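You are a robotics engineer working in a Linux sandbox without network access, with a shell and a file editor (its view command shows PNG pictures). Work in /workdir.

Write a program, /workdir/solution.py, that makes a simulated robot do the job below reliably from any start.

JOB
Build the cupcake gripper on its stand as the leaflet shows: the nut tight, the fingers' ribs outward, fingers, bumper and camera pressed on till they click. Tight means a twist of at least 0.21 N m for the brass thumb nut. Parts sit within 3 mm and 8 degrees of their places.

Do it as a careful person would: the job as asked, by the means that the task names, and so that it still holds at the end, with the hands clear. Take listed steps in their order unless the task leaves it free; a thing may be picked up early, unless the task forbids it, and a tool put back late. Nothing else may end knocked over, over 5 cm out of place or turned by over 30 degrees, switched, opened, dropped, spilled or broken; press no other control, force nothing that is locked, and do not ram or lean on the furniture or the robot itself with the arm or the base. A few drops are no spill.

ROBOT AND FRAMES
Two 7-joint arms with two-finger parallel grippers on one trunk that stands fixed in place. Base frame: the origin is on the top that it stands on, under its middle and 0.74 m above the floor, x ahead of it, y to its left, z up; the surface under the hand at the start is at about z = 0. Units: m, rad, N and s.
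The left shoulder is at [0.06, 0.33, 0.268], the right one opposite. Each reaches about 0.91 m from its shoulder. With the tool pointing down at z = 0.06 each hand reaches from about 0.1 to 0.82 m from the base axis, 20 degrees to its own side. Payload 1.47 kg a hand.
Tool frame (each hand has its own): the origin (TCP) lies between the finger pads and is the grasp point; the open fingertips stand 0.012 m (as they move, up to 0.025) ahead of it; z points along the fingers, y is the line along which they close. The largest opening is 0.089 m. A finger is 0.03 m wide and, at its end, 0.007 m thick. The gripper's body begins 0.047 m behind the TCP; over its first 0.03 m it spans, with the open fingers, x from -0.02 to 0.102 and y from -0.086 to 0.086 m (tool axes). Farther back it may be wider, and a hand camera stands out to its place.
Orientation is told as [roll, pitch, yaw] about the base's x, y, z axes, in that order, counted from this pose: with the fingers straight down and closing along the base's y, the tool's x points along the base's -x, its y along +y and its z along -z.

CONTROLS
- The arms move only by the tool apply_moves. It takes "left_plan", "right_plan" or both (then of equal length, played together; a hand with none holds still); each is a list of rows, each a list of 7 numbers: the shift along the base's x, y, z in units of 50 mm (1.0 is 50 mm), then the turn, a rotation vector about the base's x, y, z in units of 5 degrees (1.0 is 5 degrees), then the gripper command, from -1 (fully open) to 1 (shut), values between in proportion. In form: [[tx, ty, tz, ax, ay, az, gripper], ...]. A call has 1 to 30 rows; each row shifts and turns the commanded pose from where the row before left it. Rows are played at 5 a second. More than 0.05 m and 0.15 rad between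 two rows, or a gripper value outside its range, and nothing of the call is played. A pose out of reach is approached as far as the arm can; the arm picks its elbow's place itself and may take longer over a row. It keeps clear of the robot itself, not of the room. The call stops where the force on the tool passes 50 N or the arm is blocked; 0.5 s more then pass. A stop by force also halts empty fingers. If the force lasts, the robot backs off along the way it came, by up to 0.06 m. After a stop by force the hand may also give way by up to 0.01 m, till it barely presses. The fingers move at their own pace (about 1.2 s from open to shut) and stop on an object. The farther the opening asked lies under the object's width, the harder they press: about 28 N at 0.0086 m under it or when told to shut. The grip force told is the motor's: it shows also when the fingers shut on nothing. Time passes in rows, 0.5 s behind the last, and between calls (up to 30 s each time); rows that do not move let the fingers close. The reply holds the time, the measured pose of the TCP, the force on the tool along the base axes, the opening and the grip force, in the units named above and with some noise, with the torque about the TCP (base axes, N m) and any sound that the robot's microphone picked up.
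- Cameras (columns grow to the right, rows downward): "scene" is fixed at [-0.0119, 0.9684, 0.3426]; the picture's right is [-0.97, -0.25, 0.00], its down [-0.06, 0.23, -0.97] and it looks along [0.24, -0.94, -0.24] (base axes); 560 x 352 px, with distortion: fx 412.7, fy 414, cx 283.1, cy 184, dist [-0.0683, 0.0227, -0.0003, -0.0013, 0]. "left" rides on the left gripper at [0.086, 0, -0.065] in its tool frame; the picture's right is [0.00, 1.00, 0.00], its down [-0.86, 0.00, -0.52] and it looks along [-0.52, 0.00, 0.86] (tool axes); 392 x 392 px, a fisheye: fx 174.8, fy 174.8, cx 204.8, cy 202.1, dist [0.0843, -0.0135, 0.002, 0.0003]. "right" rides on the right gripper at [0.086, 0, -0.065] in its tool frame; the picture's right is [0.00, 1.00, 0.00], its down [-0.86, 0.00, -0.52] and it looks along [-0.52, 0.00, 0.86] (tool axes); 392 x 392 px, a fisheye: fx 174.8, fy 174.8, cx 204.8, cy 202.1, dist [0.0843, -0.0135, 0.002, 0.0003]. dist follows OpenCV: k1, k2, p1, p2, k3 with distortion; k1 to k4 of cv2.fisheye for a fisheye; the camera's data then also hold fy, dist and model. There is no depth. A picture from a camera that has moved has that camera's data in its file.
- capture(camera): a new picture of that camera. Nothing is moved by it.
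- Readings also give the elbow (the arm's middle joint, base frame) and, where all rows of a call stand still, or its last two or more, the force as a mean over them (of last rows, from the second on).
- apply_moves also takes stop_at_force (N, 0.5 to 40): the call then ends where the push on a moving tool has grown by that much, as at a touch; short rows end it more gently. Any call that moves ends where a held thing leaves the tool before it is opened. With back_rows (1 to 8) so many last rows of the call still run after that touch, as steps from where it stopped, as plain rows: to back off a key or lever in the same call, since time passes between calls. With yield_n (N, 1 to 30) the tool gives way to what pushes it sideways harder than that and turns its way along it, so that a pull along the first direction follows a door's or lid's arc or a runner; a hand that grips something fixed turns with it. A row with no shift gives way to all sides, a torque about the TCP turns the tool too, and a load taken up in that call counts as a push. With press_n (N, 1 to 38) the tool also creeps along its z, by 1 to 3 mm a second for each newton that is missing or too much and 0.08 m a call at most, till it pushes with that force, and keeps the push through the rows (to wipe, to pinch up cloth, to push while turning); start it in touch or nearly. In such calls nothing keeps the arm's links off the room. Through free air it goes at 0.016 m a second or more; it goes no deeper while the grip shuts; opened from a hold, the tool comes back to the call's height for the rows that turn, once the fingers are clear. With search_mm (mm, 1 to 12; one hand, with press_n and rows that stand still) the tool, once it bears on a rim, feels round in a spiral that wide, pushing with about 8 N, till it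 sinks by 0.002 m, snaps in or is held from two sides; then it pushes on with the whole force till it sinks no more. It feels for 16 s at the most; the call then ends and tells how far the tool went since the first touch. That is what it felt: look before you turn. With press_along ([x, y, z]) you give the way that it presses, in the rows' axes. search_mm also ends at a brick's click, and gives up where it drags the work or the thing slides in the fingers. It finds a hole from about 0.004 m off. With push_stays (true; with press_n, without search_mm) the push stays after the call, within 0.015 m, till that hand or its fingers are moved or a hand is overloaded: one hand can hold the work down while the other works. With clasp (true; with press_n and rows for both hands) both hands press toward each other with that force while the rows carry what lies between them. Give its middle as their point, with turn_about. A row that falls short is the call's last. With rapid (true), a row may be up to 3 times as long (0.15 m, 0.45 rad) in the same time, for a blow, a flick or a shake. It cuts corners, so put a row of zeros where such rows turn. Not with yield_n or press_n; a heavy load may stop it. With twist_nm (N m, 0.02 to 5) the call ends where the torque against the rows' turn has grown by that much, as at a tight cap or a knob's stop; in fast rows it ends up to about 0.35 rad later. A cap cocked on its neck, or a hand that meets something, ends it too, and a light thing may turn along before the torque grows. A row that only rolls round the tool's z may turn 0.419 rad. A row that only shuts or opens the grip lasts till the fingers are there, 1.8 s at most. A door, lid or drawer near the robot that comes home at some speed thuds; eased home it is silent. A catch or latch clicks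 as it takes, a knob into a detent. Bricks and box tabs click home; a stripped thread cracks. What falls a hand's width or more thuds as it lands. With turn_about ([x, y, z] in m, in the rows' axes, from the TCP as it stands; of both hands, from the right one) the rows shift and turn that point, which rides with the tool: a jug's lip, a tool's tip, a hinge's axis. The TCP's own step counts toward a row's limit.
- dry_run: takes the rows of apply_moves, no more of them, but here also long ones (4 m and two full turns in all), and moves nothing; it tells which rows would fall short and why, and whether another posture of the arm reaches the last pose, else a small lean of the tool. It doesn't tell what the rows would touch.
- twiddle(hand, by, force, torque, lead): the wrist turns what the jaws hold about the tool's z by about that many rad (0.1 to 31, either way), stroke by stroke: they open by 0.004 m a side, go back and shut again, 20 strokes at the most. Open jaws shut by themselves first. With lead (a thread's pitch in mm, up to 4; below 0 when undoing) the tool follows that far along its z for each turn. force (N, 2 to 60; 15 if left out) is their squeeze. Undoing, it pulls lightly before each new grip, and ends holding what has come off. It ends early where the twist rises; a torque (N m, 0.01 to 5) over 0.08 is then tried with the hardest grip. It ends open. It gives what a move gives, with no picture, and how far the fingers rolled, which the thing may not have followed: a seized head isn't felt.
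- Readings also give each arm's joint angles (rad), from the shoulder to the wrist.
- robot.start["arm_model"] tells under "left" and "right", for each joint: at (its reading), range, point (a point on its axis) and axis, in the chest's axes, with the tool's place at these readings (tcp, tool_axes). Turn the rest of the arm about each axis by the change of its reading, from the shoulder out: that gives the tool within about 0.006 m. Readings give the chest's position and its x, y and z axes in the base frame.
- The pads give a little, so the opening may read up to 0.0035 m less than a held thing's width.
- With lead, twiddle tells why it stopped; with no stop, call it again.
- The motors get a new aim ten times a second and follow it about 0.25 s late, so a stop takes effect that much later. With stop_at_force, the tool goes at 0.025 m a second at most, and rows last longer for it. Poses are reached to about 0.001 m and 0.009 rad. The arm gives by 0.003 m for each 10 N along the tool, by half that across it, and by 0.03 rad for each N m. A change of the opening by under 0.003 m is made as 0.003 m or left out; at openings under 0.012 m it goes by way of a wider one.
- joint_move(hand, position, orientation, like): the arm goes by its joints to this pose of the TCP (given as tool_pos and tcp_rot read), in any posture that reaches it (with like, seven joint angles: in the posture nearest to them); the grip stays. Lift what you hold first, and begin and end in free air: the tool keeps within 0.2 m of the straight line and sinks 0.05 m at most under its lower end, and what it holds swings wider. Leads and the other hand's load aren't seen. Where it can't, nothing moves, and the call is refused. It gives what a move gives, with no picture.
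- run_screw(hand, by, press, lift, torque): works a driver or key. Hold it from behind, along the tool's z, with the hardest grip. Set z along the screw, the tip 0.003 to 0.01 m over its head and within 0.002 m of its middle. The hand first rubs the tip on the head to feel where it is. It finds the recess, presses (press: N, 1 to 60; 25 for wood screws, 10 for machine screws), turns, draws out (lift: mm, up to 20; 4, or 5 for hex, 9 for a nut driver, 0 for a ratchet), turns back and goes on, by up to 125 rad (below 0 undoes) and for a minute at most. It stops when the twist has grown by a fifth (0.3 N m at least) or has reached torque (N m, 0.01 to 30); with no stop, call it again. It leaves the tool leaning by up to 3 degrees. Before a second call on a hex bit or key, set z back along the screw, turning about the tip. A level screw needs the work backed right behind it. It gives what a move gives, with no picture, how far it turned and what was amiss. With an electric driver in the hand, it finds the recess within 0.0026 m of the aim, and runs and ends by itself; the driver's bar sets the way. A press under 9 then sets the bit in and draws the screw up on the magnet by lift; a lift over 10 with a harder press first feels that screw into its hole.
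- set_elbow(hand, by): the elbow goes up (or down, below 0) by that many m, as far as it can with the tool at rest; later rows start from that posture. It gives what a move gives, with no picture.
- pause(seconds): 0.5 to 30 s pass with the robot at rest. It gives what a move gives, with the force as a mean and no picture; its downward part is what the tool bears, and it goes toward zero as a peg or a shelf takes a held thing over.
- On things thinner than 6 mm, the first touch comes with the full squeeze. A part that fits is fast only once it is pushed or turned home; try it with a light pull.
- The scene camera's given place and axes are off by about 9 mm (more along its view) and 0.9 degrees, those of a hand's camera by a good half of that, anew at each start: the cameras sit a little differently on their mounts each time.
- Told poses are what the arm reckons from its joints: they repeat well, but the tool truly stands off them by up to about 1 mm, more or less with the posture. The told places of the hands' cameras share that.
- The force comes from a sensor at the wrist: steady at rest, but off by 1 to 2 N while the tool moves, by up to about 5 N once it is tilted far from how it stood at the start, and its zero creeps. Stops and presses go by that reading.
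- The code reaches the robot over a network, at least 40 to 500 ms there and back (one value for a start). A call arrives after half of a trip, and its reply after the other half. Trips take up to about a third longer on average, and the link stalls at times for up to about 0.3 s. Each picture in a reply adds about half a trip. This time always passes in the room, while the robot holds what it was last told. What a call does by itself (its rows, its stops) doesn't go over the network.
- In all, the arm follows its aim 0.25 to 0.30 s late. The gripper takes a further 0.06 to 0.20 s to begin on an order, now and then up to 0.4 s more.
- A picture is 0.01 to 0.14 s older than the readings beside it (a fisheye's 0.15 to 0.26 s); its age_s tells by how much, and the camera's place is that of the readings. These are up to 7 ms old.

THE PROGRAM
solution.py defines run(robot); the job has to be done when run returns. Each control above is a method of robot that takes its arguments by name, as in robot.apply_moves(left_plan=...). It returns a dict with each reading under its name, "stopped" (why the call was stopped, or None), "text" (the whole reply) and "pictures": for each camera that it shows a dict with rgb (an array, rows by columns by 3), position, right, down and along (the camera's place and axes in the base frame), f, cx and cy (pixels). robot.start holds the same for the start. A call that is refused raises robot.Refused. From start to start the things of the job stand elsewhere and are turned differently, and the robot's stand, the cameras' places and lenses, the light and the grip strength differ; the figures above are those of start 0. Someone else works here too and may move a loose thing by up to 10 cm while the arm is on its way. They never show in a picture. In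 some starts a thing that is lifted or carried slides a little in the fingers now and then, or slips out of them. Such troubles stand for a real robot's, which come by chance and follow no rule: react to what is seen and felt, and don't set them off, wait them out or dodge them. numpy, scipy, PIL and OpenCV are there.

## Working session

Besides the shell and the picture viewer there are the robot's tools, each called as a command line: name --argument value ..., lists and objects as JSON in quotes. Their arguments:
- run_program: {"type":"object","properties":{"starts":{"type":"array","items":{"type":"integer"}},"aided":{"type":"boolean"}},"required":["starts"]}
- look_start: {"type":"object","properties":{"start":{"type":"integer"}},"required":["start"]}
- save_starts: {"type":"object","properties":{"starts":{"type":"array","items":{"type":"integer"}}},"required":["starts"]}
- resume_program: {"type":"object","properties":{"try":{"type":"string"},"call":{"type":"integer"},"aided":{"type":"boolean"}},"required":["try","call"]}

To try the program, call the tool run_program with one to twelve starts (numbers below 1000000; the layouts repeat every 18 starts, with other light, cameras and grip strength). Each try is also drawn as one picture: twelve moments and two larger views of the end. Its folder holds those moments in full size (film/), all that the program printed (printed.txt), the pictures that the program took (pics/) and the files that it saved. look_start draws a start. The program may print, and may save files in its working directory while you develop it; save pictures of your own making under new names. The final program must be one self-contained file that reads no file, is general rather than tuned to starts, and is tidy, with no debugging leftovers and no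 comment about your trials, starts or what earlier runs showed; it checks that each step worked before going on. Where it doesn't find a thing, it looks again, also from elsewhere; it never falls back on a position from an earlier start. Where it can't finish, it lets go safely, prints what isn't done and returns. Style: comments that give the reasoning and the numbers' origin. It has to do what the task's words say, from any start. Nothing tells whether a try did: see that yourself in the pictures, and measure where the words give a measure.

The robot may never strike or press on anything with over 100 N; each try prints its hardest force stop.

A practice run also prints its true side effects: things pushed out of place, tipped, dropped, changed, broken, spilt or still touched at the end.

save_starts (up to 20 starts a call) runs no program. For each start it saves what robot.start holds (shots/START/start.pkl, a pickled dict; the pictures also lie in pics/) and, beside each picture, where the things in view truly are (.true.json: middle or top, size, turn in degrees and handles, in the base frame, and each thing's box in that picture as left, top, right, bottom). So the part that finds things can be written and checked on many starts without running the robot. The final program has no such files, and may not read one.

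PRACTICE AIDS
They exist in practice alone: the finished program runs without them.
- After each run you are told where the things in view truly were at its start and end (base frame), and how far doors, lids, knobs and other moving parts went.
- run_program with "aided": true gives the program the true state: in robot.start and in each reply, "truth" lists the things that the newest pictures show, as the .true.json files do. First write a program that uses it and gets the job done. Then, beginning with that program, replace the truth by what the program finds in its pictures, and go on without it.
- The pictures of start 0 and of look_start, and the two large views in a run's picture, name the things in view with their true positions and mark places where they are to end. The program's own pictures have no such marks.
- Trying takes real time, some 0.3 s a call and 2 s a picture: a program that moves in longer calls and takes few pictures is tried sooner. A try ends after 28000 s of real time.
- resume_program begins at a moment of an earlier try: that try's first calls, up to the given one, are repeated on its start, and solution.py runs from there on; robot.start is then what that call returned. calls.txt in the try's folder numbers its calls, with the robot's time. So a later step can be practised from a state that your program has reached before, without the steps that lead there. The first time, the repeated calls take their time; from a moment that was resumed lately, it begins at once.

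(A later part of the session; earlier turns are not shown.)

```bash
cd /workdir && cat src/70_body.py && cat dev/hook.py && cat dev/build.py
```

```text
# --------------------------------------------------------------------------
# The robot's calls, in frames
# --------------------------------------------------------------------------

class Body:
    """Each arm's told poses are off by about 1 mm; `bias` brings both into one frame at the stand."""

    def __init__(self, robot):
        self.robot, self.reading = robot, robot.start
        self.arms = {hand: Arm(robot.start, hand) for hand in HANDS}
        self.asked = dict.fromkeys(HANDS, OPEN)     # the openings last asked for
        self.correction = dict.fromkeys(HANDS, np.eye(4))
        self.bias = dict.fromkeys(HANDS, np.zeros(3))
        self.clicked = False

    def call(self, name, **arguments):
        self.reading = getattr(self.robot, name)(**arguments)
        self.clicked |= any(line.startswith('heard') and ('snap' in line or 'click' in line)
                            for line in self.reading['text'].splitlines())
        return self.reading['stopped']

    def tool(self, hand):
        rot = Rotation.from_euler('xyz', self.reading[hand + '_tcp_rot']).as_matrix() @ FINGERS_DOWN
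        return frame(rot, self.reading[hand + '_tool_pos'] - self.bias[hand])

    def joints(self, hand):
        return np.array(self.reading[hand + '_joint angles'])

    def width(self, hand):
        return self.reading[hand + '_width']

    def force(self, hand):
        return np.array(self.reading[hand + '_contact_force'])

    def off(self, hand, pose):
        """How far the tool is from a pose, a turn counting by what it moves 0.06 m away."""
        tool = self.tool(hand)
        return max(np.linalg.norm(tool[:3, 3] - pose[:3, 3]), 0.06 * np.linalg.norm(rotation_between(tool, pose)))

    def play(self, hand, twists, **options):
        """Plays rows of (shift, turn) in m and rad; gives why it stopped early, or None."""
        grip = float(np.clip(1 - 2 * self.asked[hand] / OPEN, -1, 1))
        rows = [[*map(float, twist / np.repeat([0.05, 5 * DEG], 3)), grip] for twist in twists]
        for first in range(0, len(rows), 30):
            stopped = self.call('apply_moves', **{hand + '_plan': rows[first:first + 30]}, **options)
            if stopped:
                return stopped
        return None

    def move(self, hand, pose, step=0.015, **options):
        """A straight move. A last row at rest lets the arm, which lags by 0.3 s, catch up."""
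        way = through([self.tool(hand), pose], step)
        twists = [np.r_[b[:3, 3] - a[:3, 3], rotation_between(a, b)] for a, b in zip(way, way[1:])]
        return self.play(hand, twists + [np.zeros(6)], **options)

    def settle(self, hand, pose, **options):
        """A move ends up to 1.5 mm off; one or two more bring that to about 0.5 mm."""
        for _ in range(3):
            stopped = self.move(hand, pose, **options)
            if stopped or self.off(hand, pose) < 0.6 * MM:
                break
        return stopped

    def set_jaws(self, hand, opening):
        if opening != self.asked[hand]:
            self.asked[hand] = opening
            self.play(hand, np.zeros((3, 6)))

    def swing(self, hand, posture):
        """Moves the joints to a posture, in legs so short that the robot takes each straight."""
        start = self.joints(hand)
        for q in np.linspace(start, posture, int(abs(posture - start)[:6].max() / 0.9) + 2)[1:]:
            tool = self.arms[hand].chain(q)[0][0]
            stopped = self.call('joint_move', hand=hand, position=(tool[:3, 3] + self.bias[hand]).tolist(), like=q.tolist(),
                                orientation=Rotation.from_matrix(tool[:3, :3] @ FINGERS_DOWN).as_euler('xyz').tolist())
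            if stopped:
                return stopped
        return None

    def balls(self, hand, posture):
        """An arm with its open hand as balls: (middles, radii)."""
        tool, balls = self.arms[hand].links(posture)
        points = carried(tool[0], hand_points(OPEN)[0][::6])
        return np.vstack([balls[0], points]), np.r_[LINK_RADII, np.full(len(points), 15 * MM)]

    def view(self, hand, picture=None):
        """A new picture of a hand's camera (or one of this moment), with the robot's own parts marked."""
        view = View(picture or self.robot.capture(camera=hand)['pictures'][hand])
        view.hand = hand
        for side in HANDS:
            view.own += gripper_things(self.tool(side), self.width(side), BARE_PALM if side == hand else PALM)
            view.own += [Thing(LINK_BALL, frame(pos=p)) for p in self.arms[side].links(self.joints(side))[1][0, :16]]
        return self.corrected(view)

    def corrected(self, view):
        view.pose = shifted(view.told @ self.correction[view.hand], -self.bias[view.hand])
        return view


# ======== development hook ========
import pickle, time, traceback, json, os
_T=open('trace.txt','w'); _LOG=[]; _N=[0]; _STATES={}; _J=[None]; _T0=time.process_time()
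def _tr(*a):
    print(*a,file=_T,flush=True)
class _Wrap:
    def __init__(s,r): s._r=r; s.start=r.start; s.Refused=r.Refused; s.truth=r.start.get('truth')
    def __getattr__(s,name):
        f=getattr(s._r,name)
        def g(**k):
            _N[0]+=1
            try: r=f(**k)
            except s.Refused as e:
                _tr(_N[0],name,'REFUSED',e,{a:b for a,b in k.items() if 'plan' not in a}); raise
            if name=='capture':
                s.truth=r.get('truth'); _tr(_N[0],'capture',k['camera']); return r
            h=k.get('hand') or ('left' if 'left_plan' in k else 'right')
            o={a:b for a,b in k.items() if 'plan' not in a and a not in('hand','position','orientation','like')}
            if h+'_plan' in k:
                P=np.array(k[h+'_plan']); o['n']=len(P); o['d']=(P[:,:3].sum(0)*50).round(1).tolist(); o['g']=round(float(P[0,6]),2)
            if 'like' in k: o['dq']=round(float(abs(np.array(k['like'])-r[h+'_joint angles']).max()),2); o['q']=np.round(r[h+'_joint angles'],1).tolist()
            ex=[l.replace('the force on the tool changed by as much as was asked','FORCE').split('; the commanded')[0][:150] for l in r['text'].split('\n') if not l.startswith(('left_','right_','chest','time_s')) and 'joints allow' not in l]
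            if h+'_tool_pos' in r:
                _tr(_N[0],name[:5],h[0],' '.join(f'{a[:6]}={b}' for a,b in o.items()),'p',(np.array(r[h+'_tool_pos'])*1000).round(1).tolist(),'r',np.degrees(r[h+'_tcp_rot']).round(1).tolist(),'F',r[h+'_contact_force'],'Tz',r[h+'_ft_torque'][2],'w',round(r[h+'_width']*1000,1),r[h+'_grasp_force'],*ex)
            else: _tr(_N[0],name,ex)
            return r
        return g
def _state(j):
    s=j.scene; b=j.body
    return pickle.loads(pickle.dumps(dict(stand=s.stand and s.stand.pose,leaflet=s.leaflet and s.leaflet.pose,board=s.board and s.board.pose,seen=s.seen,bare=s.bare,
        parts=[(p.kind.name,{k:v for k,v in vars(p).items() if k not in('kind','shape')}) for p in s.parts],
        held=j.held and (j.held[0],j.held[1].kind.name,j.held[1].kind.pinches.index(j.held[2]),j.held[3]),
        body={k:v for k,v in vars(b).items() if k not in('robot','arms','reading')},reading={k:v for k,v in b.reading.items() if k not in('pictures',)},
        job={k:v for k,v in vars(j).items() if k not in('robot','body','scene','held')},start={k:j.robot.start[k] for k in('arm_model','chest position','chest axes')})))
def _restore(j,st):
    s=j.scene
    s.stand,s.leaflet,s.board=[None if st[k] is None else Thing(S,st[k]) for k,S in(('stand',STAND),('leaflet',LEAFLET),('board',BOARD))]
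    s.seen,s.bare=st['seen'].copy(),st['bare'].copy(); s.parts=[]
    for n,d in st['parts']:
        p=Part(KINDS[n],d['pose'],0); vars(p).update(d); s.parts.append(p)
    vars(j.body).update(st['body']); j.body.reading=st['reading']; vars(j).update(st['job'])
    h=st['held']; j.held=h and (h[0],Part(KINDS[h[1]],np.eye(4),0),KINDS[h[1]].pinches[h[2]],h[3])
def _after(cls,name,fn):
    old=getattr(cls,name)
    def new(self,*a,**k):
        r=old(self,*a,**k); fn(self,r,*a,**k); return r
    setattr(cls,name,new)
def _before(cls,name,fn):
    old=getattr(cls,name)
    def new(self,*a,**k):
        fn(self,*a,**k); return old(self,*a,**k)
    setattr(cls,name,new)
def _ps(p): return f"{p.kind.name}@{(p.middle*1000).round(1).tolist()} y{yaw_of(p.pose)/DEG:.0f} r{p.kind.rest_of(p.pose)} d{p.seen_from:.2f}"
def _err(p,truth):
    T=[t for t in truth or [] if t['name'].endswith(p.kind.name) or (p.kind.name in('hub','disc','nut') and p.kind.name in t['name'])]
    if not T: return ''
    t=min(T,key=lambda t:np.linalg.norm(t['centre']-p.middle))
    return f" truth{((t['centre']-p.middle)*1000).round(1).tolist()} yaw{t['yaw']} tilt{t['tilt']}"
def _saw(b,v,hand,picture=None):
    j=_J[0]; _LOG.append(dict(n=_N[0],hand=hand,pic=v.data,state=_state(j),truth=j.robot.truth))
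_after(Body,'view',_saw)
_old_update=Scene.update
def _update(s,v):
    was={p:p.pose for p in s.parts}; t=time.process_time(); _old_update(s,v); truth=_J[0].robot.truth
    for p in was:
        if p not in s.parts: _tr('    - lost',_ps(p))
    for p in s.parts:
        if p not in was: _tr('    + new',_ps(p),_err(p,truth))
        elif was[p] is not p.pose and (p.seen_from<0.2 or np.linalg.norm(p.pose-was[p])>0.3): _tr('    ~',_ps(p),'by %.1f'%(1000*np.linalg.norm(carried(p.pose,p.shape.corners)-carried(was[p],p.shape.corners),axis=1).max()),_err(p,truth))
    if time.process_time()-t>4: _tr('    update %.1fs'%(time.process_time()-t))
Scene.update=_update
def _chosen(j,r,step):
    p,m=r; lean=np.arccos(-m.take.tool[2,2].clip(-1,1))/DEG
    _tr(f"CHOSE {_ps(p)} {m.take.hand} pinch{p.kind.pinches.index(m.pinch)} lean{lean:.0f} open{m.take.opening*1000:.0f} cost{m.take.cost:.1f}/{m.leave.cost:.1f} final={m.final} goal{(m.goal[:3,3]*1000).round(1).tolist()} cpu{time.process_time()-_T0:.0f}")
_after(Job,'choose',_chosen)
def _mark(j,step):
    _STATES[_N[0]]=_state(j); _tr('STATE',_N[0],step.kind.name)
_before(Job,'choose',_mark)
_after(Job,'find_stand',lambda j,r:_tr('STAND',(j.scene.stand.pose[:2,3]*1000).round(1),round(yaw_of(j.scene.stand.pose)/DEG,1),'bias',(j.body.bias['left']*1000).round(1),'corr',[(c[:3,3]*1000).round(1).tolist() for c in j.body.correction.values()],'leaflet',j.scene.leaflet and j.scene.leaflet.pose[:2,3].round(3),'board',j.scene.board and j.scene.board.pose[:2,3].round(3)))
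_after(Job,'inspect',lambda j,r,hand,part:_tr('INSPECT',_ps(part),r,_err(part,j.robot.truth),'hub',_ps(j.scene.of_kind(KINDS['hub'],True)[0]),_err(j.scene.of_kind(KINDS['hub'],True)[0],j.robot.truth)))
_print=print
def print(*a,**k):
    if 'file' not in k: _print('PRINT',*a,file=_T,flush=True); a=(f'[{_N[0]}]',)+a
    _print(*a,**k)
_old_init=Job.__init__
def _init(j,robot):
    st=None
    if RESUME:
        st=pickle.load(open(f'/workdir/runs/{RESUME[0]}/dev.pkl','rb'))['states'][RESUME[1]]; robot.start.update(st['start']); _N[0]=RESUME[1]
    _old_init(j,robot); _J[0]=j
    if st: _restore(j,st)
Job.__init__=_init
if STOP:
    def _stop(j,step):
        if step.kind.name==STOP: raise GiveUp('dev stop')
    _before(Job,'fit',_stop)
_run=run
def run(robot):
    try: _run(_Wrap(robot))
    except Exception: print(traceback.format_exc()[-1500:])
    finally:
        print('calls',_N[0],'pics',len(_LOG),'cpu %.0f'%(time.process_time()-_T0)); pickle.dump(dict(log=_LOG,states=_STATES,end=_state(_J[0])),open('dev.pkl','wb'))
import glob,sys
a=sys.argv[1:]
s=''.join(open(f).read() for f in sorted(glob.glob('/workdir/src/[0-9]*.py')))
if 'final' not in a:
    res=[x[7:].split(':') for x in a if x.startswith('resume=')]; stop=[x[5:] for x in a if x.startswith('stop=')]
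    s+=f"\n\nRESUME={(res[0][0],int(res[0][1])) if res else None!r}\nSTOP={stop[0] if stop else None!r}\n"+open('/workdir/dev/hook.py').read()
    for x in a:
        if x.startswith('extra='): s+=open(x[6:]).read()
compile(s,'solution.py','exec'); open('/workdir/solution.py','w').write(s); print(len(s.splitlines()),'lines')
```

```bash
cd /workdir && cat src/10_geometry.py src/20_shapes.py src/25_kinds.py
```

```text
import itertools

import cv2
import numpy as np
from scipy import ndimage
from scipy.optimize import least_squares
from scipy.sparse.csgraph import dijkstra
from scipy.spatial import ConvexHull
from scipy.spatial.transform import Rotation

MM = 0.001
DEG = np.pi / 180
EX, EY, EZ = np.eye(3)
HANDS = ('left', 'right')


class GiveUp(Exception):
    """The job can't go on; the text says why."""


class Retry(Exception):
    """A step went wrong in a way that a new look and a new plan may mend."""


# --------------------------------------------------------------------------
# Frames (4 x 4 matrices) and solids made of convex pieces
# --------------------------------------------------------------------------

def unit(v):
    return np.asarray(v, float) / np.linalg.norm(v)


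def turn(rotvec):
    return Rotation.from_rotvec(rotvec).as_matrix()


def frame(rot=np.eye(3), pos=(0, 0, 0)):
    pose = np.eye(4)
    pose[:3, :3], pose[:3, 3] = rot, pos
    return pose


def flat(x, y, yaw, z=0.0):
    """An upright frame."""
    return frame(turn(yaw * EZ), (x, y, z))


def shifted(pose, by):
    return frame(pose[:3, :3], pose[:3, 3] + by)


def carried(pose, points):
    """Points of a frame (or of a stack of frames), told in the outer frame."""
    return points @ np.swapaxes(pose[..., :3, :3], -1, -2) + pose[..., None, :3, 3]


def inverse(pose):
    return frame(pose[:3, :3].T, -pose[:3, :3].T @ pose[:3, 3])


def rotation_between(a, b):
    """The rotation vector (outer axes) that takes frame a to frame b."""
    return Rotation.from_matrix(b[:3, :3] @ a[:3, :3].T).as_rotvec()


def yaw_of(pose):
    return np.arctan2(pose[1, 0], pose[0, 0])


def wrap(angle, period=2 * np.pi):
    return (angle + period / 2) % period - period / 2


def levelling(down):
    """The shortest rotation that makes a direction point straight down."""
    axis = np.cross(down, -EZ)
    if np.linalg.norm(axis) < 1e-6:
        return np.eye(3) if down[2] < 0 else turn(np.pi * EY)
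    return turn(unit(axis) * np.arccos(np.clip(-down[2], -1, 1)))


class Piece:
    """A convex solid of one paint, from its corners in mm."""

    def __init__(self, corners, paint):
        self.corners, self.paint = np.asarray(corners, float) * MM, paint
        self.hull = ConvexHull(self.corners)
        self.planes = np.unique(self.hull.equations.round(6), axis=0)
        self.middle = self.corners.mean(0)
        # An outline that is dense enough to be cut off where it passes behind a lens.
        self.dots = self.skin(max(0.015, np.ptp(self.corners, axis=0).max() / 12))

    def skin(self, spacing):
        """The corners, and points on the faces about that far apart."""
        points = [self.corners]
        for a, b, c in self.corners[self.hull.simplices]:
            n = int(max(np.linalg.norm([a - b, b - c, c - a], axis=1)) / spacing * 2) + 1
            i, j = np.triu_indices(n + 1)
            points.append(a + np.outer(i, b - a) / n + np.outer(j - i, c - a) / n)
        points = np.vstack(points)
        first = np.unique(np.round(points / spacing), axis=0, return_index=True)[1]
        return points[np.union1d(first, np.arange(len(self.corners)))]


def box(x, y, z, paint):
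    return Piece(list(itertools.product(x, y, z)), paint)


def rod(radius, z, paint, at=(0, 0), sides=20):
    angles = np.arange(sides) * 2 * np.pi / sides
    return Piece([(at[0] + radius * np.cos(a), at[1] + radius * np.sin(a), h)
                  for a in angles for h in z], paint)


def slab(outline, span, across, paint):
    """A plane outline drawn out over a span of the axis with that number."""
    return Piece([np.insert(np.array(p, float), across, s) for p in outline for s in span], paint)


class Shape:
    """A union of convex pieces."""

    def __init__(self, *pieces):
        self.pieces = pieces
        self.corners = np.vstack([p.corners for p in pieces])
        self.middle = (self.corners.min(0) + self.corners.max(0)) / 2
        self.radius = np.linalg.norm(self.corners - self.middle, axis=1).max()
        self.planes = np.vstack([p.planes for p in pieces])
        self.firsts = np.cumsum([0] + [len(p.planes) for p in pieces[:-1]])

    def distance(self, points):
        """Distance of points from the surface: negative inside, too small off an edge."""
        heights = points @ self.planes[:, :3].T + self.planes[:, 3]
        return np.maximum.reduceat(heights, self.firsts, axis=-1).min(-1)

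    def skin(self, spacing):
        points = np.vstack([p.skin(spacing) for p in self.pieces])
        return points[self.distance(points) > -0.1 * MM]


class Thing:
    """A shape at a place in the base frame."""

    def __init__(self, shape, pose):
        self.shape, self.pose = shape, pose

    @property
    def middle(self):
        return carried(self.pose, self.shape.middle)[0]

    def distance(self, points):
        return self.shape.distance((points - self.pose[:3, 3]) @ self.pose[:3, :3])


# --------------------------------------------------------------------------
# The things. Sizes are in mm, measured on the parts, the stand and the robot.
# Each part's frame has its origin under its middle, z up as it sits when built.
# --------------------------------------------------------------------------

HOLE_PITCH = 152 / 12 * MM  # the stand's 152 mm plate has 12 x 12 holes
PLATE_TOP = 12 * MM
SLOT_RADIUS = 44 * MM       # of the hub's four slots, and so of mounts and fingers
PEG_RADIUS = 80 * MM        # of the camera's peg

# The stand's x axis runs along its bracket, over a corner of the plate.
BRACKET = box((0, 92), (-12.5, 12.5), (34, 40), 'metal')
STAND = Shape(slab([(107.8, 0), (0, 107.8), (-107.8, 0), (0, -107.8)], (0, 12), 2, 'metal'),
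              rod(35, (12, 20), 'metal'), rod(25, (20, 50), 'metal'), rod(32, (50, 66), 'metal'),
              rod(11.3, (66, 80), 'metal', sides=4), rod(4, (80, 122), 'metal', sides=8),
              BRACKET, rod(4, (40, 50), 'metal', at=(80, 0), sides=8))
BOARD = Shape(box((-112, 112), (-33, 33), (0, 15), 'wood'))
# The leaflet is a tent; its x axis points from its front foot to its back.
LEAFLET = Shape(slab([(0, 0), (193, 0), (193, 265), (186, 265)], (-210, 210), 1, 'white'))
# Behind the leaflet the table ends; a higher bench with tools on it follows (same frame).
BENCH = Shape(box((250, 1000), (-1200, 1200), (0, 120), 'wood'), box((520, 1000), (-1200, 1200), (120, 400), 'wood'))

HUB = Shape(box((-62.5, 62.5), (-17, 17), (0, 15), 'orange'),
            box((-17, 17), (-62.5, 62.5), (0, 15), 'orange'),
            rod(40.5, (0, 15), 'orange', sides=4))
MOUNT = Shape(box((-9, 9), (-6, 6), (0, 13), 'white'),             # peg for the hub's slot
              box((-13, 13), (-11.75, 11.75), (13, 29), 'white'),  # body
              box((-28, -13), (-6, 6), (13, 19), 'white'),         # tongue, under the disc
              box((-6, 6), (-4, 4), (29, 38), 'white'),            # peg for the finger
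              box((13, 22.5), (-3, 3), (18, 24), 'brass'))         # hose fitting
DISC = Shape(rod(28, (0, 9), 'red', sides=32))
NUT = Shape(rod(14.6, (0, 16), 'brass'))
BUMPER = Shape(rod(16, (0, 17), 'green'))
CAMERA = Shape(rod(12, (0, 37), 'black'), rod(8.5, (37, 43), 'metal', sides=12))
# A finger bends toward -x; these are (z, smooth side, tips of the ribs).
FINGER_PROFILE = [(12, -8, 11.5), (30, -9, 9.5), (45, -10.5, 6.5), (60, -12.5, 2.5), (77, -16, -2.5)]
FINGER = Shape(box((-12, 12), (-12, 12), (0, 12), 'black'),
               *[slab([(a[1], a[0]), (a[2], a[0]), (b[1], b[0]), (b[2], b[0])], (-10, 10), 1, 'blue')
                 for a, b in zip(FINGER_PROFILE, FINGER_PROFILE[1:])])

# The robot's camera mast between the arms, and an arm's foot and column.
MAST = Shape(rod(52, (0, 45), 'black', sides=12), box((-40, 40), (-35, 35), (45, 80), 'black'),
             box((-105, 70), (-32, 32), (75, 115), 'black'),
             slab([(-12, 110), (38, 110), (-155, 830), (-205, 830)], (-22, 22), 1, 'black'),
             box((-260, -60), (-90, 90), (760, 950), 'black'))
COLUMN = Shape(rod(63, (0, 10), 'white', sides=16), rod(47, (10, 330), 'white', sides=16),
               box((-95, -40), (-15, 15), (15, 50), 'white'))

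# The gripper in its tool frame, and one jaw with its links, counted from the pad's tip.
OPEN = 0.0887
CAMERA_AT = np.array([86, 0, -65]) * MM
PAD_HALF_WIDTH, PAD_LENGTH = 15 * MM, 37 * MM
PALM = Shape(Piece([(x * sx, y * sy, z) for x, y, z in ((24, 49, -49), (35, 49, -135), (37, 38, -160))
                    for sx in (-1, 1) for sy in (-1, 1)], 'white'),
             box((-58, -30), (-16, 16), (-119, -83), 'black'),
             slab([(73, -78), (101, -63), (113, -85), (86, -100)], (-18, 18), 1, 'black'),
             slab([(36, -128), (36, -117), (80, -88), (86, -98)], (-12, 12), 1, 'black'))
BARE_PALM = Shape(PALM.pieces[0])        # without the camera
JAW = Shape(slab([(0, 0), (7, 0), (11, -37), (0, -37)], (-15, 15), 0, 'black'),
            Piece([(s * x, y, z) for x, y, z in ((15, 0, -37), (15, 14, -37), (15, 22, -50), (15, 0, -54),
                                                 (8, 46, -74), (8, 42, -84)) for s in (-1, 1)], 'black'))


def tip_ahead(opening):
    """How far the fingertips stand ahead of the TCP: they swing on 55 mm links."""
    return np.sqrt(0.055 ** 2 - (opening / 2 - 0.0089) ** 2) - 0.030


def jaw_frames(opening):
    return [frame(np.diag([side, side, 1.0]), (0, side * opening / 2, tip_ahead(opening)))
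            for side in (1, -1)]


def gripper_things(tool, opening, palm=PALM):
    return [Thing(palm, tool)] + [Thing(JAW, tool @ jaw) for jaw in jaw_frames(opening)]


class Pinch:
    """A way to take a part: the line that the jaws close along, a point on it between the
    pads, the width, and the half sizes of the patch of the part that the pads may bear on."""

    def __init__(self, axis, point, width, patch, reads=None, worth=1.0):
        self.axis, self.point, self.width = unit(axis), np.array(point) * MM, width * MM
        self.reads = (reads or width) * MM      # the opening that is told while it is held
        self.worth = worth
        across = unit(np.cross(self.axis, EZ)) if abs(self.axis[2]) < 0.9 else EX
        grid = np.array(list(itertools.product(np.linspace(-1, 1, 9), repeat=2))) * patch * MM
        self.patch = grid @ np.array([across, np.cross(across, self.axis)])


def round_pinches(height, width, half_length, reads=None):
    """Across a round part, every 15 degrees."""
    return [Pinch(turn(a * EZ) @ EY, (0, 0, height), width, (0.5, half_length), reads)
            for a in np.arange(0, 180, 15) * DEG]


class Kind:
    """A kind of part. Its rests are the frames in which it can lie on a level top, the
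    upright one first; `laid_out` are directions of it that may point down when it is laid out."""

    def __init__(self, name, count, shape, paints, period, laid_out, pinches):
        self.name, self.count, self.shape, self.paints = name, count, shape, paints
        self.period, self.pinches = period, pinches      # it looks the same turned by period; 0: round
        self.skin = shape.skin(5 * MM)
        weights = [p.hull.volume for p in shape.pieces]
        self.mass_centre = np.average([p.middle for p in shape.pieces], axis=0, weights=weights)
        self.rests = self.stable_frames()
        self.usual = [self.rest_of(frame(levelling(down))) for down in laid_out]

    def stable_frames(self):
        """A face of the hull is a rest where any tilt of up to 10 degrees lifts the centre of mass."""
        arms, downs = self.shape.corners - self.mass_centre, [-EZ]
        reversible = len({p.paint for p in self.shape.pieces}) == 1 and self.name != 'bumper'
        too_flat = self.shape.corners[:, 2].max() < self.shape.radius / 2       # to stay on its edge
        tilts = np.array([turn(by * DEG * turn(a * EZ) @ EX) @ -EZ
                          for a in np.arange(0, 360, 10) * DEG for by in (0.5, 10)])
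        for down in ConvexHull(arms).equations[:, :3]:
            if self.period == 0:
                down = np.array([np.hypot(down[0], down[1]), 0, down[2]])
                steady = abs(down[2]) < 0.01 or abs(down[2]) > 0.99
            else:
                steady = (arms @ (tilts @ levelling(down)).T).max(0).min() > (arms @ down).max()
            if steady and not too_flat and not (reversible and down[2] > 0.9) \
                    and max(down @ d for d in downs) < 0.98:
                downs.append(down)
        rots = [levelling(d) for d in downs]
        return [frame(r, (0, 0, -(self.shape.corners @ r[2]).min())) for r in rots]

    def rest_of(self, pose):
        downs = np.array([r[2, :3] for r in self.rests])
        if self.period == 0:
            return int(np.argmin(abs(downs[:, 2] - pose[2, 2])))
        return int(np.argmax(downs @ pose[2, :3]))

    def twin(self, pose, old):
        """Of the poses that look the same as one, the nearest to an older one."""
        angle = rotation_between(pose, old) @ pose[:3, 2]
        return pose @ flat(0, 0, angle - (wrap(angle, self.period) if self.period else 0))

    def lying(self, rest, spot, yaw, level=0.0):
        """Its frame in a rest, with its middle over a spot."""
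        pose = flat(0, 0, yaw, level) @ self.rests[rest]
        return shifted(pose, [*(spot[:2] - carried(pose, self.shape.middle)[0, :2]), 0])


KINDS = {k.name: k for k in (
    # Across a diagonal the pads wedge into the corners between the hub's arms and centre it.
    Kind('hub', 1, HUB, ['orange'], 90 * DEG, [-EZ],
         [Pinch((s, 1, 0), (0, 0, 7.5), 78, (15, 7.5)) for s in (1, -1)]
         + [Pinch(turn(a * EZ) @ EY, turn(a * EZ) @ (46, 0, 7.5), 34, (15, 7.5), worth=0.6)
            for a in np.arange(4) * 90 * DEG]),
    Kind('mount', 4, MOUNT, ['white'], 360 * DEG, [-EZ],
         [Pinch(EY, (0, 0, 21), 23.5, (13, 8)), Pinch(EX, (0, 0, 34), 12, (4, 3.5), worth=0.4),
          Pinch(EX, (-2.75, 0, 18.5), 50.5, (4, 4), worth=0.5), Pinch(EZ, (0, 0, 19), 38, (6, 4), worth=0.6)]),
    Kind('disc', 1, DISC, ['red'], 0, [-EZ], round_pinches(4.5, 56, 4.5)),
    Kind('nut', 1, NUT, ['brass'], 0, [-EZ],
         round_pinches(8, 29.2, 8) + [Pinch(EZ, (0, 0, 8), 16, (9, 9), worth=0.7)]),
    Kind('bumper', 1, BUMPER, ['green'], 0, [-EZ],
         round_pinches(8.5, 32, 8.5) + [Pinch(EZ, (0, 0, 8.5), 17, (10, 10), worth=0.7)]),
    # The fingers' rubber gives by 6 mm in the grip.
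    Kind('finger', 4, FINGER, ['blue', 'cool'], 360 * DEG, [EY, -EY],
         [Pinch(EY, (-2, 0, 42), 20, (8, 18), reads=14), Pinch(EX, (0, 0, 7), 24, (12, 6), reads=18),
          Pinch((1, 0, 0.12), (-0.5, 0, 34), 18, (10, 12), reads=12.5, worth=0.5)]),
    Kind('camera', 1, CAMERA, ['black', 'grey'], 0, [EX],
         round_pinches(18.5, 24, 18) + [Pinch(EZ, (0, 0, 21.5), 43, (6, 6), worth=0.5)]))}


class Part(Thing):
    """A part of the job, as far as it is known."""

    def __init__(self, kind, pose, seen_from):
        super().__init__(kind.shape, pose)
        self.kind, self.seen_from = kind, seen_from      # how far off the camera was
        self.fitted = False
        self.handled = False        # then it may lie in any rest
```

```bash
cd /workdir && cat src/30_view.py src/35_fit.py src/45_scene.py
```

```text
# --------------------------------------------------------------------------
# Pictures
# --------------------------------------------------------------------------

class View:
    """A picture of a hand's fisheye, with the camera's frame (right, down, along)."""

    def __init__(self, picture, correction=np.eye(4)):
        self.data = picture
        self.rgb = np.asarray(picture['rgb'], np.float32)
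        self.told = frame(np.column_stack([picture[k] for k in ('right', 'down', 'along')]),
                          picture['position'])
        self.pose = self.told @ correction
        self.own = []               # the robot's moving parts, as they stood
        self.table = self.table_colour()

    @property
    def eye(self):
        return self.pose[:3, 3]

    def pixels(self, points, pose=None):
        pose = self.pose if pose is None else pose
        rays = (points - pose[:3, 3]) @ pose[:3, :3]
        across = np.hypot(rays[..., 0], rays[..., 1]) + 1e-12
        angle = np.arctan2(across, rays[..., 2])
        bent = angle * np.polyval([*self.data['dist'][::-1], 1], angle ** 2) / across
        return np.stack([self.data['cx'] + self.data['f'] * bent * rays[..., 0],
                         self.data['cy'] + self.data['fy'] * bent * rays[..., 1]], -1)

    def colours(self, points):
        """The colours in which a grid of points appears, and where the lens shows them at all."""
        spots = self.pixels(points).astype(np.float32)
        radius = np.hypot(spots[..., 0] - self.data['cx'], spots[..., 1] - self.data['cy'])
        # The round picture of the lens fades out from about 198 px off its middle.
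        shown = (radius < 197) & (spots > 1).all(-1) & (spots < np.array(self.rgb.shape[1::-1]) - 2).all(-1)
        return cv2.remap(self.rgb, spots, None, cv2.INTER_CUBIC).clip(0), shown

    def table_colour(self):
        """The brown of the table top. All colours are judged against it, which takes
        out the light and the camera's cast."""
        spread = np.linspace(-1.2, 1.2, 50) * max(self.eye[2], 0.2)
        ground = np.stack([*np.meshgrid(spread, spread), np.zeros((50, 50))], -1) + self.eye * (1, 1, 0)
        rgb, shown = self.colours(ground)
        red, green, blue = rgb.transpose(2, 0, 1)
        brown = shown & (green > 45) & (abs(red - 1.27 * green) < 0.17 * green) \
            & (abs(blue - 0.76 * green) < 0.13 * green)
        return np.median(rgb[brown if brown.sum() > 30 else shown], axis=0) + 1e-3


class Patch:
    """What a view shows around a point, redrawn on a plane through that point."""

    def __init__(self, view, centre, half, size, level=False):
        self.view, self.centre, self.size, self.step = view, np.array(centre), size, 2 * half / size
        along = -EZ if level else unit(centre - view.eye)
        right = EX if level else unit(np.cross(view.pose[:3, 1], along))
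        self.axes = np.column_stack([right, np.cross(along, right), along])
        self.foot = (self.centre - view.eye) @ self.axes
        rows, cols = np.indices((size, size))
        self.rgb, self.shown = view.colours(self.points(cols, rows))

    def points(self, cols, rows):
        offsets = (np.stack([cols, rows], -1) - (self.size - 1) / 2) * self.step
        return self.centre + offsets @ self.axes[:, :2].T

    def spots(self, points):
        """Columns and rows of points; those that aren't in front are left out."""
        rays = (points - self.view.eye) @ self.axes
        rays = rays[rays[:, 2] > 0.02 * self.foot[2]]
        return (rays[:, :2] * self.foot[2] / rays[:, 2:] - self.foot[:2]) / self.step + (self.size - 1) / 2

    def fill(self, image, points, colour, zoom=1):
        spots = (self.spots(points) + 0.5) * zoom - 0.5
        if len(spots) > 2:
            outline = cv2.convexHull(np.round(spots.clip(-2e4, 2e4) * 16).astype(np.int32))
            cv2.fillConvexPoly(image, outline, colour, shift=4)

    def cover(self, things, margin, counts=lambda piece, top: True):
        """The mask of what the things' pieces hide, widened by a margin. They are drawn from
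        low to high, so a piece that doesn't count clears the mask where it lies over others."""
        mask = np.zeros((self.size, self.size), np.uint8)
        outlines = [(carried(thing.pose, piece.dots), piece) for thing in things for piece in thing.shape.pieces]
        for points, piece in sorted(outlines, key=lambda outline: outline[0][:, 2].max()):
            self.fill(mask, points, int(counts(piece, points[:, 2].max())))
        return cv2.distanceTransform(1 - mask, cv2.DIST_L2, 3) * self.step <= margin

    def draw(self, shape, pose, paints):
        """Which share of each pixel shows each paint of a shape (drawn three times as fine)."""
        image = np.zeros((3 * self.size, 3 * self.size, len(paints)), np.uint8)
        eye = (self.view.eye - pose[:3, 3]) @ pose[:3, :3]
        for piece in sorted(shape.pieces, key=lambda p: -np.linalg.norm(p.middle - eye)):
            self.fill(image, carried(pose, piece.corners), [255 * shows_as(piece.paint, p) for p in paints], 3)
        small = cv2.resize(image, (self.size, self.size), interpolation=cv2.INTER_AREA)
        return small.reshape(self.size, self.size, -1).astype(np.float32) / 255

    def evidence(self, paint):
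        """How surely each pixel shows a paint, from 0 to 1."""
        rgb = self.rgb / self.view.table
        light = rgb.mean(-1)
        tint = (rgb[..., 0] - rgb[..., 1] + 1j * (rgb[..., 2] - rgb[..., 1])) / (light + 0.02)
        if paint == 'table':
            return ramp(abs(tint - GREY / 5), 0.2, 0.12) * ramp(light, 0.3, 0.45)
        if paint in TINTS:
            share = tint / TINTS[paint][0]      # 0 on the table, 1 on the paint
            off_hue = abs(np.angle(share)) / DEG - TINTS[paint][1]
            return ramp(share.real, 0.25, 0.75) * ramp(off_hue, 6, -6) * ramp(light, 0.15, 0.3)
        # Glare greys the table too, by up to half: grey counts from the table's own nearby.
        share = tint / GREY
        bare = self.shown & (abs(share - 0.2) < 0.45) & (light > 0.6)
        reach = 0.015 / self.step
        glare = blurred(bare * share.real, reach) / (blurred(bare, reach) + 0.02)
        grey = ramp((share.real - glare) / (1 - glare), 0.3, 0.75) * ramp(abs(np.angle(share)) / DEG, 55, 40)
        dark = ramp(light, 0.45, 0.3)       # near black the hue is noise; no shadow is as dark
        if paint == 'cool':
            return np.maximum(grey, dark)
        not_blue = ramp(share.real, 2.3, 1.7)       # the fingers' blue lies on beyond grey
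        if paint == 'white':
            return not_blue * grey * ramp(light, 0.5, 0.75)
        return not_blue * np.maximum(grey * (ramp(light, 0.95, 0.7) if paint == 'black' else 1), dark)


# A paint's tint is red less green and (imaginary) blue less green, over the mean of the
# three, with the table's colour as 1, 1, 1. With it, the degrees that its hue may stray.
TINTS = {'orange': (0.49 - 0.43j, 23), 'red': (1.1 + 0.02j, 22), 'green': (-0.79 - 0.51j, 35),
         'blue': (-0.57 + 0.62j, 35), 'brass': (0.06 - 0.62j, 23)}
GREY = -0.165 + 0.21j
GREYS = ('white', 'metal', 'black')


def shows_as(paint, sought):
    return paint in {'grey': GREYS, 'cool': (*GREYS, 'blue')}.get(sought, (sought,))


def ramp(value, none, full):
    return np.clip((value - none) / (full - none), 0, 1).astype(np.float32)


def blurred(image, sigma):
    return cv2.GaussianBlur(image.astype(np.float32), (0, 0), sigma).reshape(image.shape)


# --------------------------------------------------------------------------
# Finding a shape's pose: draw it, and move it till it covers its paint in the pictures
# --------------------------------------------------------------------------

class Sight:
    """One picture's evidence for some paints around a place. Pixels don't count where another
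    thing could hide the shape (it reaches above `level`) or be taken for it."""

    def __init__(self, view, centre, half, paints, others, level=0.0, size=None):
        pixel = np.linalg.norm(centre - view.eye) / view.data['f']
        self.patch = Patch(view, centre, half, size or int(np.clip(2.4 * half / pixel, 48, 128)))
        self.paints, self.softness = paints, 0.9 * pixel / self.patch.step
        self.evidence = np.dstack([self.patch.evidence(p) for p in paints])
        free = self.patch.shown & ~self.patch.cover(view.own, 2 * MM + 2 * pixel)

        def disturbs(paint):
            alike = 'grey' if paint in GREYS else paint
            return lambda piece, top: top > level + 3 * MM or shows_as(piece.paint, alike)
        self.weight = np.dstack([free & ~self.patch.cover(others, 0.5 * MM + 1.5 * pixel, disturbs(p))
                                 for p in paints]).astype(np.float32)

    def drawn(self, shape, pose):
        return blurred(self.patch.draw(shape, pose, self.paints), self.softness)

    def misfit(self, shape, pose):
        return self.weight * (self.drawn(shape, pose) - self.evidence)

    def agreement(self, shape, pose):
        """How well the shape covers its paint (1 at best), and which share of it can be seen."""
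        drawn = self.drawn(shape, pose)
        near = self.weight * (blurred(drawn.max(-1), 3 * MM / self.patch.step) > 0.05)[..., None]
        both = (near * drawn * self.evidence).sum()
        return (2 * both / ((near * (drawn ** 2 + self.evidence ** 2)).sum() + 1e-6),
                (self.weight * drawn).sum() / (drawn.sum() + 1e-6))

    def best_shift(self, shape, pose):
        """The pose moved over the table to where it covers most paint, and what it gains."""
        reach = self.patch.size // 4
        gain = np.pad(self.weight * (2 * self.evidence - 1), ((reach, reach), (reach, reach), (0, 0)))
        scores = cv2.matchTemplate(gain, self.patch.draw(shape, pose, self.paints), cv2.TM_CCORR)
        row, col = np.unravel_index(scores.argmax(), scores.shape)
        middle, eye = carried(pose, shape.middle), self.patch.view.eye
        ray = self.patch.points(*(self.patch.spots(middle)[0] + (col - reach, row - reach))) - eye
        return shifted(pose, eye + ray * (middle[0, 2] - eye[2]) / ray[2] - middle[0]), scores.max()


ON_TABLE = np.eye(6)[[0, 1, 5]]     # freedoms as (shift, turn): along x and y, about z


def refine(sights, shape, pose, freedoms=ON_TABLE):
    """Gauss-Newton steps on the misfit, first widely blurred. Gives the pose and its cost."""
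    step = 0.7 * max(s.patch.step for s in sights)
    scaled = freedoms * step * np.repeat([1, 1.5 / shape.radius], 3)

    def moved(start, amounts):
        twist, middle = amounts @ scaled, carried(start, shape.middle)[0]
        return frame(turn(twist[3:]), middle + twist[:3]) @ shifted(start, -middle)

    def misfit(at, blur):
        return np.concatenate([blurred(s.misfit(shape, at), blur).ravel() for s in sights])

    for blur in (2.5, 0.7):
        error = misfit(pose, blur)
        for _ in range(8):
            slopes = np.array([misfit(moved(pose, a), blur) - misfit(moved(pose, -a), blur)
                               for a in np.eye(len(scaled))]) / 2
            normal = slopes @ slopes.T
            amounts = -np.linalg.solve(normal + (0.003 * normal.max() + 1e-6) * np.eye(len(scaled)), slopes @ error)
            trial = moved(pose, amounts.clip(-5, 5))
            trial_error = misfit(trial, blur)
            if trial_error @ trial_error >= error @ error:
                break
            pose, error = trial, trial_error
            if abs(amounts).max() < 0.08:
                break
    return pose, float(error @ error)


def freedoms_of(kind, pose):
    return ON_TABLE[:2] if kind.period == 0 and abs(pose[2, 2]) > 0.9 else ON_TABLE


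def identify(sights, kind, spot, rests, level=0.0):
    """The best pose of a part near a spot, over the given rests and all turns, and its cost."""
    trials = []
    for rest in rests:
        on_end = abs(kind.rests[rest][2, 2]) > 0.9
        period = kind.period if on_end and kind.period < 6 else 360 * DEG
        for yaw in np.arange(0, max(period, 0.01), 15 * DEG):
            pose, gain = sights[0].best_shift(kind.shape, kind.lying(rest, spot, yaw, level))
            trials.append((-gain, rest, yaw, pose))
    chosen = []
    for _, rest, yaw, pose in sorted(trials, key=lambda t: t[0]):
        rivals = [y for r, y, _ in chosen if r == rest]
        if len(rivals) < (3 if len(rests) < 3 else 2) and all(abs(wrap(yaw - y)) > 50 * DEG for y in rivals):
            chosen.append((rest, yaw, pose))
    return min((refine(sights, kind.shape, pose, freedoms_of(kind, pose)) for _, _, pose in chosen),
               key=lambda result: result[1])


# --------------------------------------------------------------------------
# What is known of the table
# --------------------------------------------------------------------------

CELL = 0.02
CELLS = np.stack(np.meshgrid(np.arange(-0.24, 1.0, CELL), np.arange(-0.8, 0.81, CELL), [0.0], indexing='ij'), -1)[:, :, 0]
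SIGHT_RANGE = 0.6       # from farther off the nut is under 8 pixels wide
CLOSE = 0.27            # from nearer than this a part's place is good to 1 or 2 mm


class Scene:
    """The fixed things and the parts, kept up to date with every picture."""

    def __init__(self):
        self.stand = self.leaflet = self.board = None
        self.parts = []
        self.seen = np.zeros(CELLS.shape[:2], bool)     # searched for parts
        self.bare = np.zeros(CELLS.shape[:2], bool)     # seen to be table top

    def things(self, *without):
        fixed = [self.stand, self.board] + ([self.leaflet, Thing(BENCH, self.leaflet.pose)] if self.leaflet else [])
        return ROBOT_BODY + [t for t in fixed + self.parts if t and t not in without]

    def of_kind(self, kind, fitted=None):
        return [p for p in self.parts if p.kind is kind and fitted in (None, p.fitted)]

    def missing(self):
        return [kind for kind in KINDS.values() if len(self.of_kind(kind)) < kind.count]

    def update(self, view):
        if self.board is None:
            self.board = find_board([view], self.things())
        for part in [p for p in self.parts if not p.fitted]:
            if not self.follow(part, view):
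                self.parts.remove(part)
        self.discover(view)

    def sight(self, view, kind, spot, without=None, level=0.0):
        return Sight(view, spot, kind.shape.radius + 0.03, kind.paints, self.things(without), level)

    def follow(self, part, view):
        """Corrects a part's pose by a view; False if that shows it isn't there."""
        kind, distance = part.kind, np.linalg.norm(part.middle - view.eye)
        if distance > SIGHT_RANGE or (part.middle - view.eye) @ view.pose[:3, 2] < 0.3 * distance:
            return True
        sight = self.sight(view, kind, part.middle, part)
        match, visible = sight.agreement(kind.shape, part.pose)
        distance /= min(1, visible + 0.3)       # a view of half of it is worth less
        if visible < 0.4 or distance > max(part.seen_from, 0.2):
            return visible < 0.7 or match > 0.25
        pose = refine([sight], kind.shape, part.pose, freedoms_of(kind, part.pose))[0]
        # From afar a part is easily taken the wrong way round: decide that anew when nearer.
        if sight.agreement(kind.shape, pose)[0] < 0.85 or distance < 0.8 * part.seen_from:
            rests = sorted({kind.rest_of(part.pose), *([] if part.handled else kind.usual)})
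            pose = self.recognise(sight, kind, part.middle, rests)
        if pose is None:
            return visible < 0.7 or match > 0.4
        part.pose, part.seen_from = kind.twin(pose, part.pose), distance
        return True

    def recognise(self, sight, kind, spot, rests):
        """The pose of a part near a spot, or None. Other rests must fit clearly better."""
        pose, cost = identify([sight], kind, spot, rests)
        others = [r for r in range(len(kind.rests)) if r not in rests]
        near = np.linalg.norm(spot - sight.patch.view.eye) < CLOSE
        if others and 0.45 < sight.agreement(kind.shape, pose)[0] < (0.88 if near else 0.7):
            other, other_cost = identify([sight], kind, spot, others)
            pose = other if other_cost < 0.7 * cost else pose
        match, visible = sight.agreement(kind.shape, pose)
        return pose if match > 0.7 and visible > 0.45 else None

    def discover(self, view):
        """Looks for new parts: about as much paint as one or a few would show, with table around it."""
        patch, free = map_of(view, 12 * MM, view.eye[2] / 200, self.things())
        free &= np.linalg.norm(patch.points(*np.indices(free.shape)[::-1]) - view.eye, axis=-1) < SIGHT_RANGE
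        table = patch.evidence('table') > 0.5
        self.note_cells(patch, free, table)
        for kind in KINDS.values():
            if len(self.of_kind(kind, fitted=True)) == kind.count:
                continue
            labels, _ = ndimage.label(ndimage.binary_opening(free & (patch.evidence(kind.paints[0]) > 0.5)))
            for index in np.nonzero(np.bincount(labels.ravel())[1:] * patch.step ** 2 > 0.15 * kind.shape.radius ** 2)[0]:
                blob = labels == index + 1
                away = cv2.distanceTransform((~blob).astype(np.uint8), cv2.DIST_L2, 3) * patch.step
                around = free & (away > 6 * MM) & (away < 25 * MM)
                if blob.sum() * patch.step ** 2 > 10 * kind.shape.radius ** 2 or table[around].sum() < 0.5 * around.sum() + 5:
                    continue
                spot = patch.points(*np.argwhere(blob & free).mean(0)[::-1]) if (blob & free).any() else None
                pose = None if spot is None else self.recognise(self.sight(view, kind, spot), kind, spot, kind.usual)
                if pose is not None and gaps(carried(pose[None], kind.skin), 0, self.things(), table=False)[0] > -8 * MM:
                    self.parts.append(Part(kind, pose, max(np.linalg.norm(spot - view.eye), 0.2)))
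                    free &= ~patch.cover(self.parts[-1:], 4 * MM)

    def note_cells(self, patch, free, table):
        cols, rows = np.round(patch.spots(CELLS.reshape(-1, 3) + 12 * MM * EZ)).astype(int).T
        inside = (np.minimum(cols, rows) >= 0) & (np.maximum(cols, rows) < patch.size)
        whole = cv2.distanceTransform(free.astype(np.uint8), cv2.DIST_L2, 3) * patch.step > CELL / 2
        for cells, mask in ((self.seen, whole), (self.bare, free & table)):
            cells.ravel()[inside] |= mask[rows[inside], cols[inside]]

    def clearance(self, *without):
        """How far each cell is from the nearest thing, up to 0.13 m."""
        points = CELLS.reshape(-1, 1, 3) + 8 * MM * EZ
        return gaps(points, 0, self.things(*without), 0.13, table=False).reshape(CELLS.shape[:2])

    def free_spots(self, part):
        """Places to set a part down: on the table, with room around them, near the stand."""
        room = self.clearance(part)
        on_table = ndimage.binary_erosion(ndimage.binary_fill_holes(self.bare | (room < 0.04)), iterations=3)
        scores = room - 0.25 * np.linalg.norm(CELLS - self.stand.pose[:3, 3], axis=-1)
        good = on_table & (room > part.kind.shape.radius + 0.015) & (CELLS[..., 0] > 0.15) \
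            & (np.linalg.norm(CELLS, axis=-1) < 0.65)
        spots = []
        for cell in CELLS[good][np.argsort(-scores[good])]:
            if len(spots) < 6 and all(np.linalg.norm(cell - spot) > 0.09 for spot in spots):
                spots.append(cell)
        return spots
```

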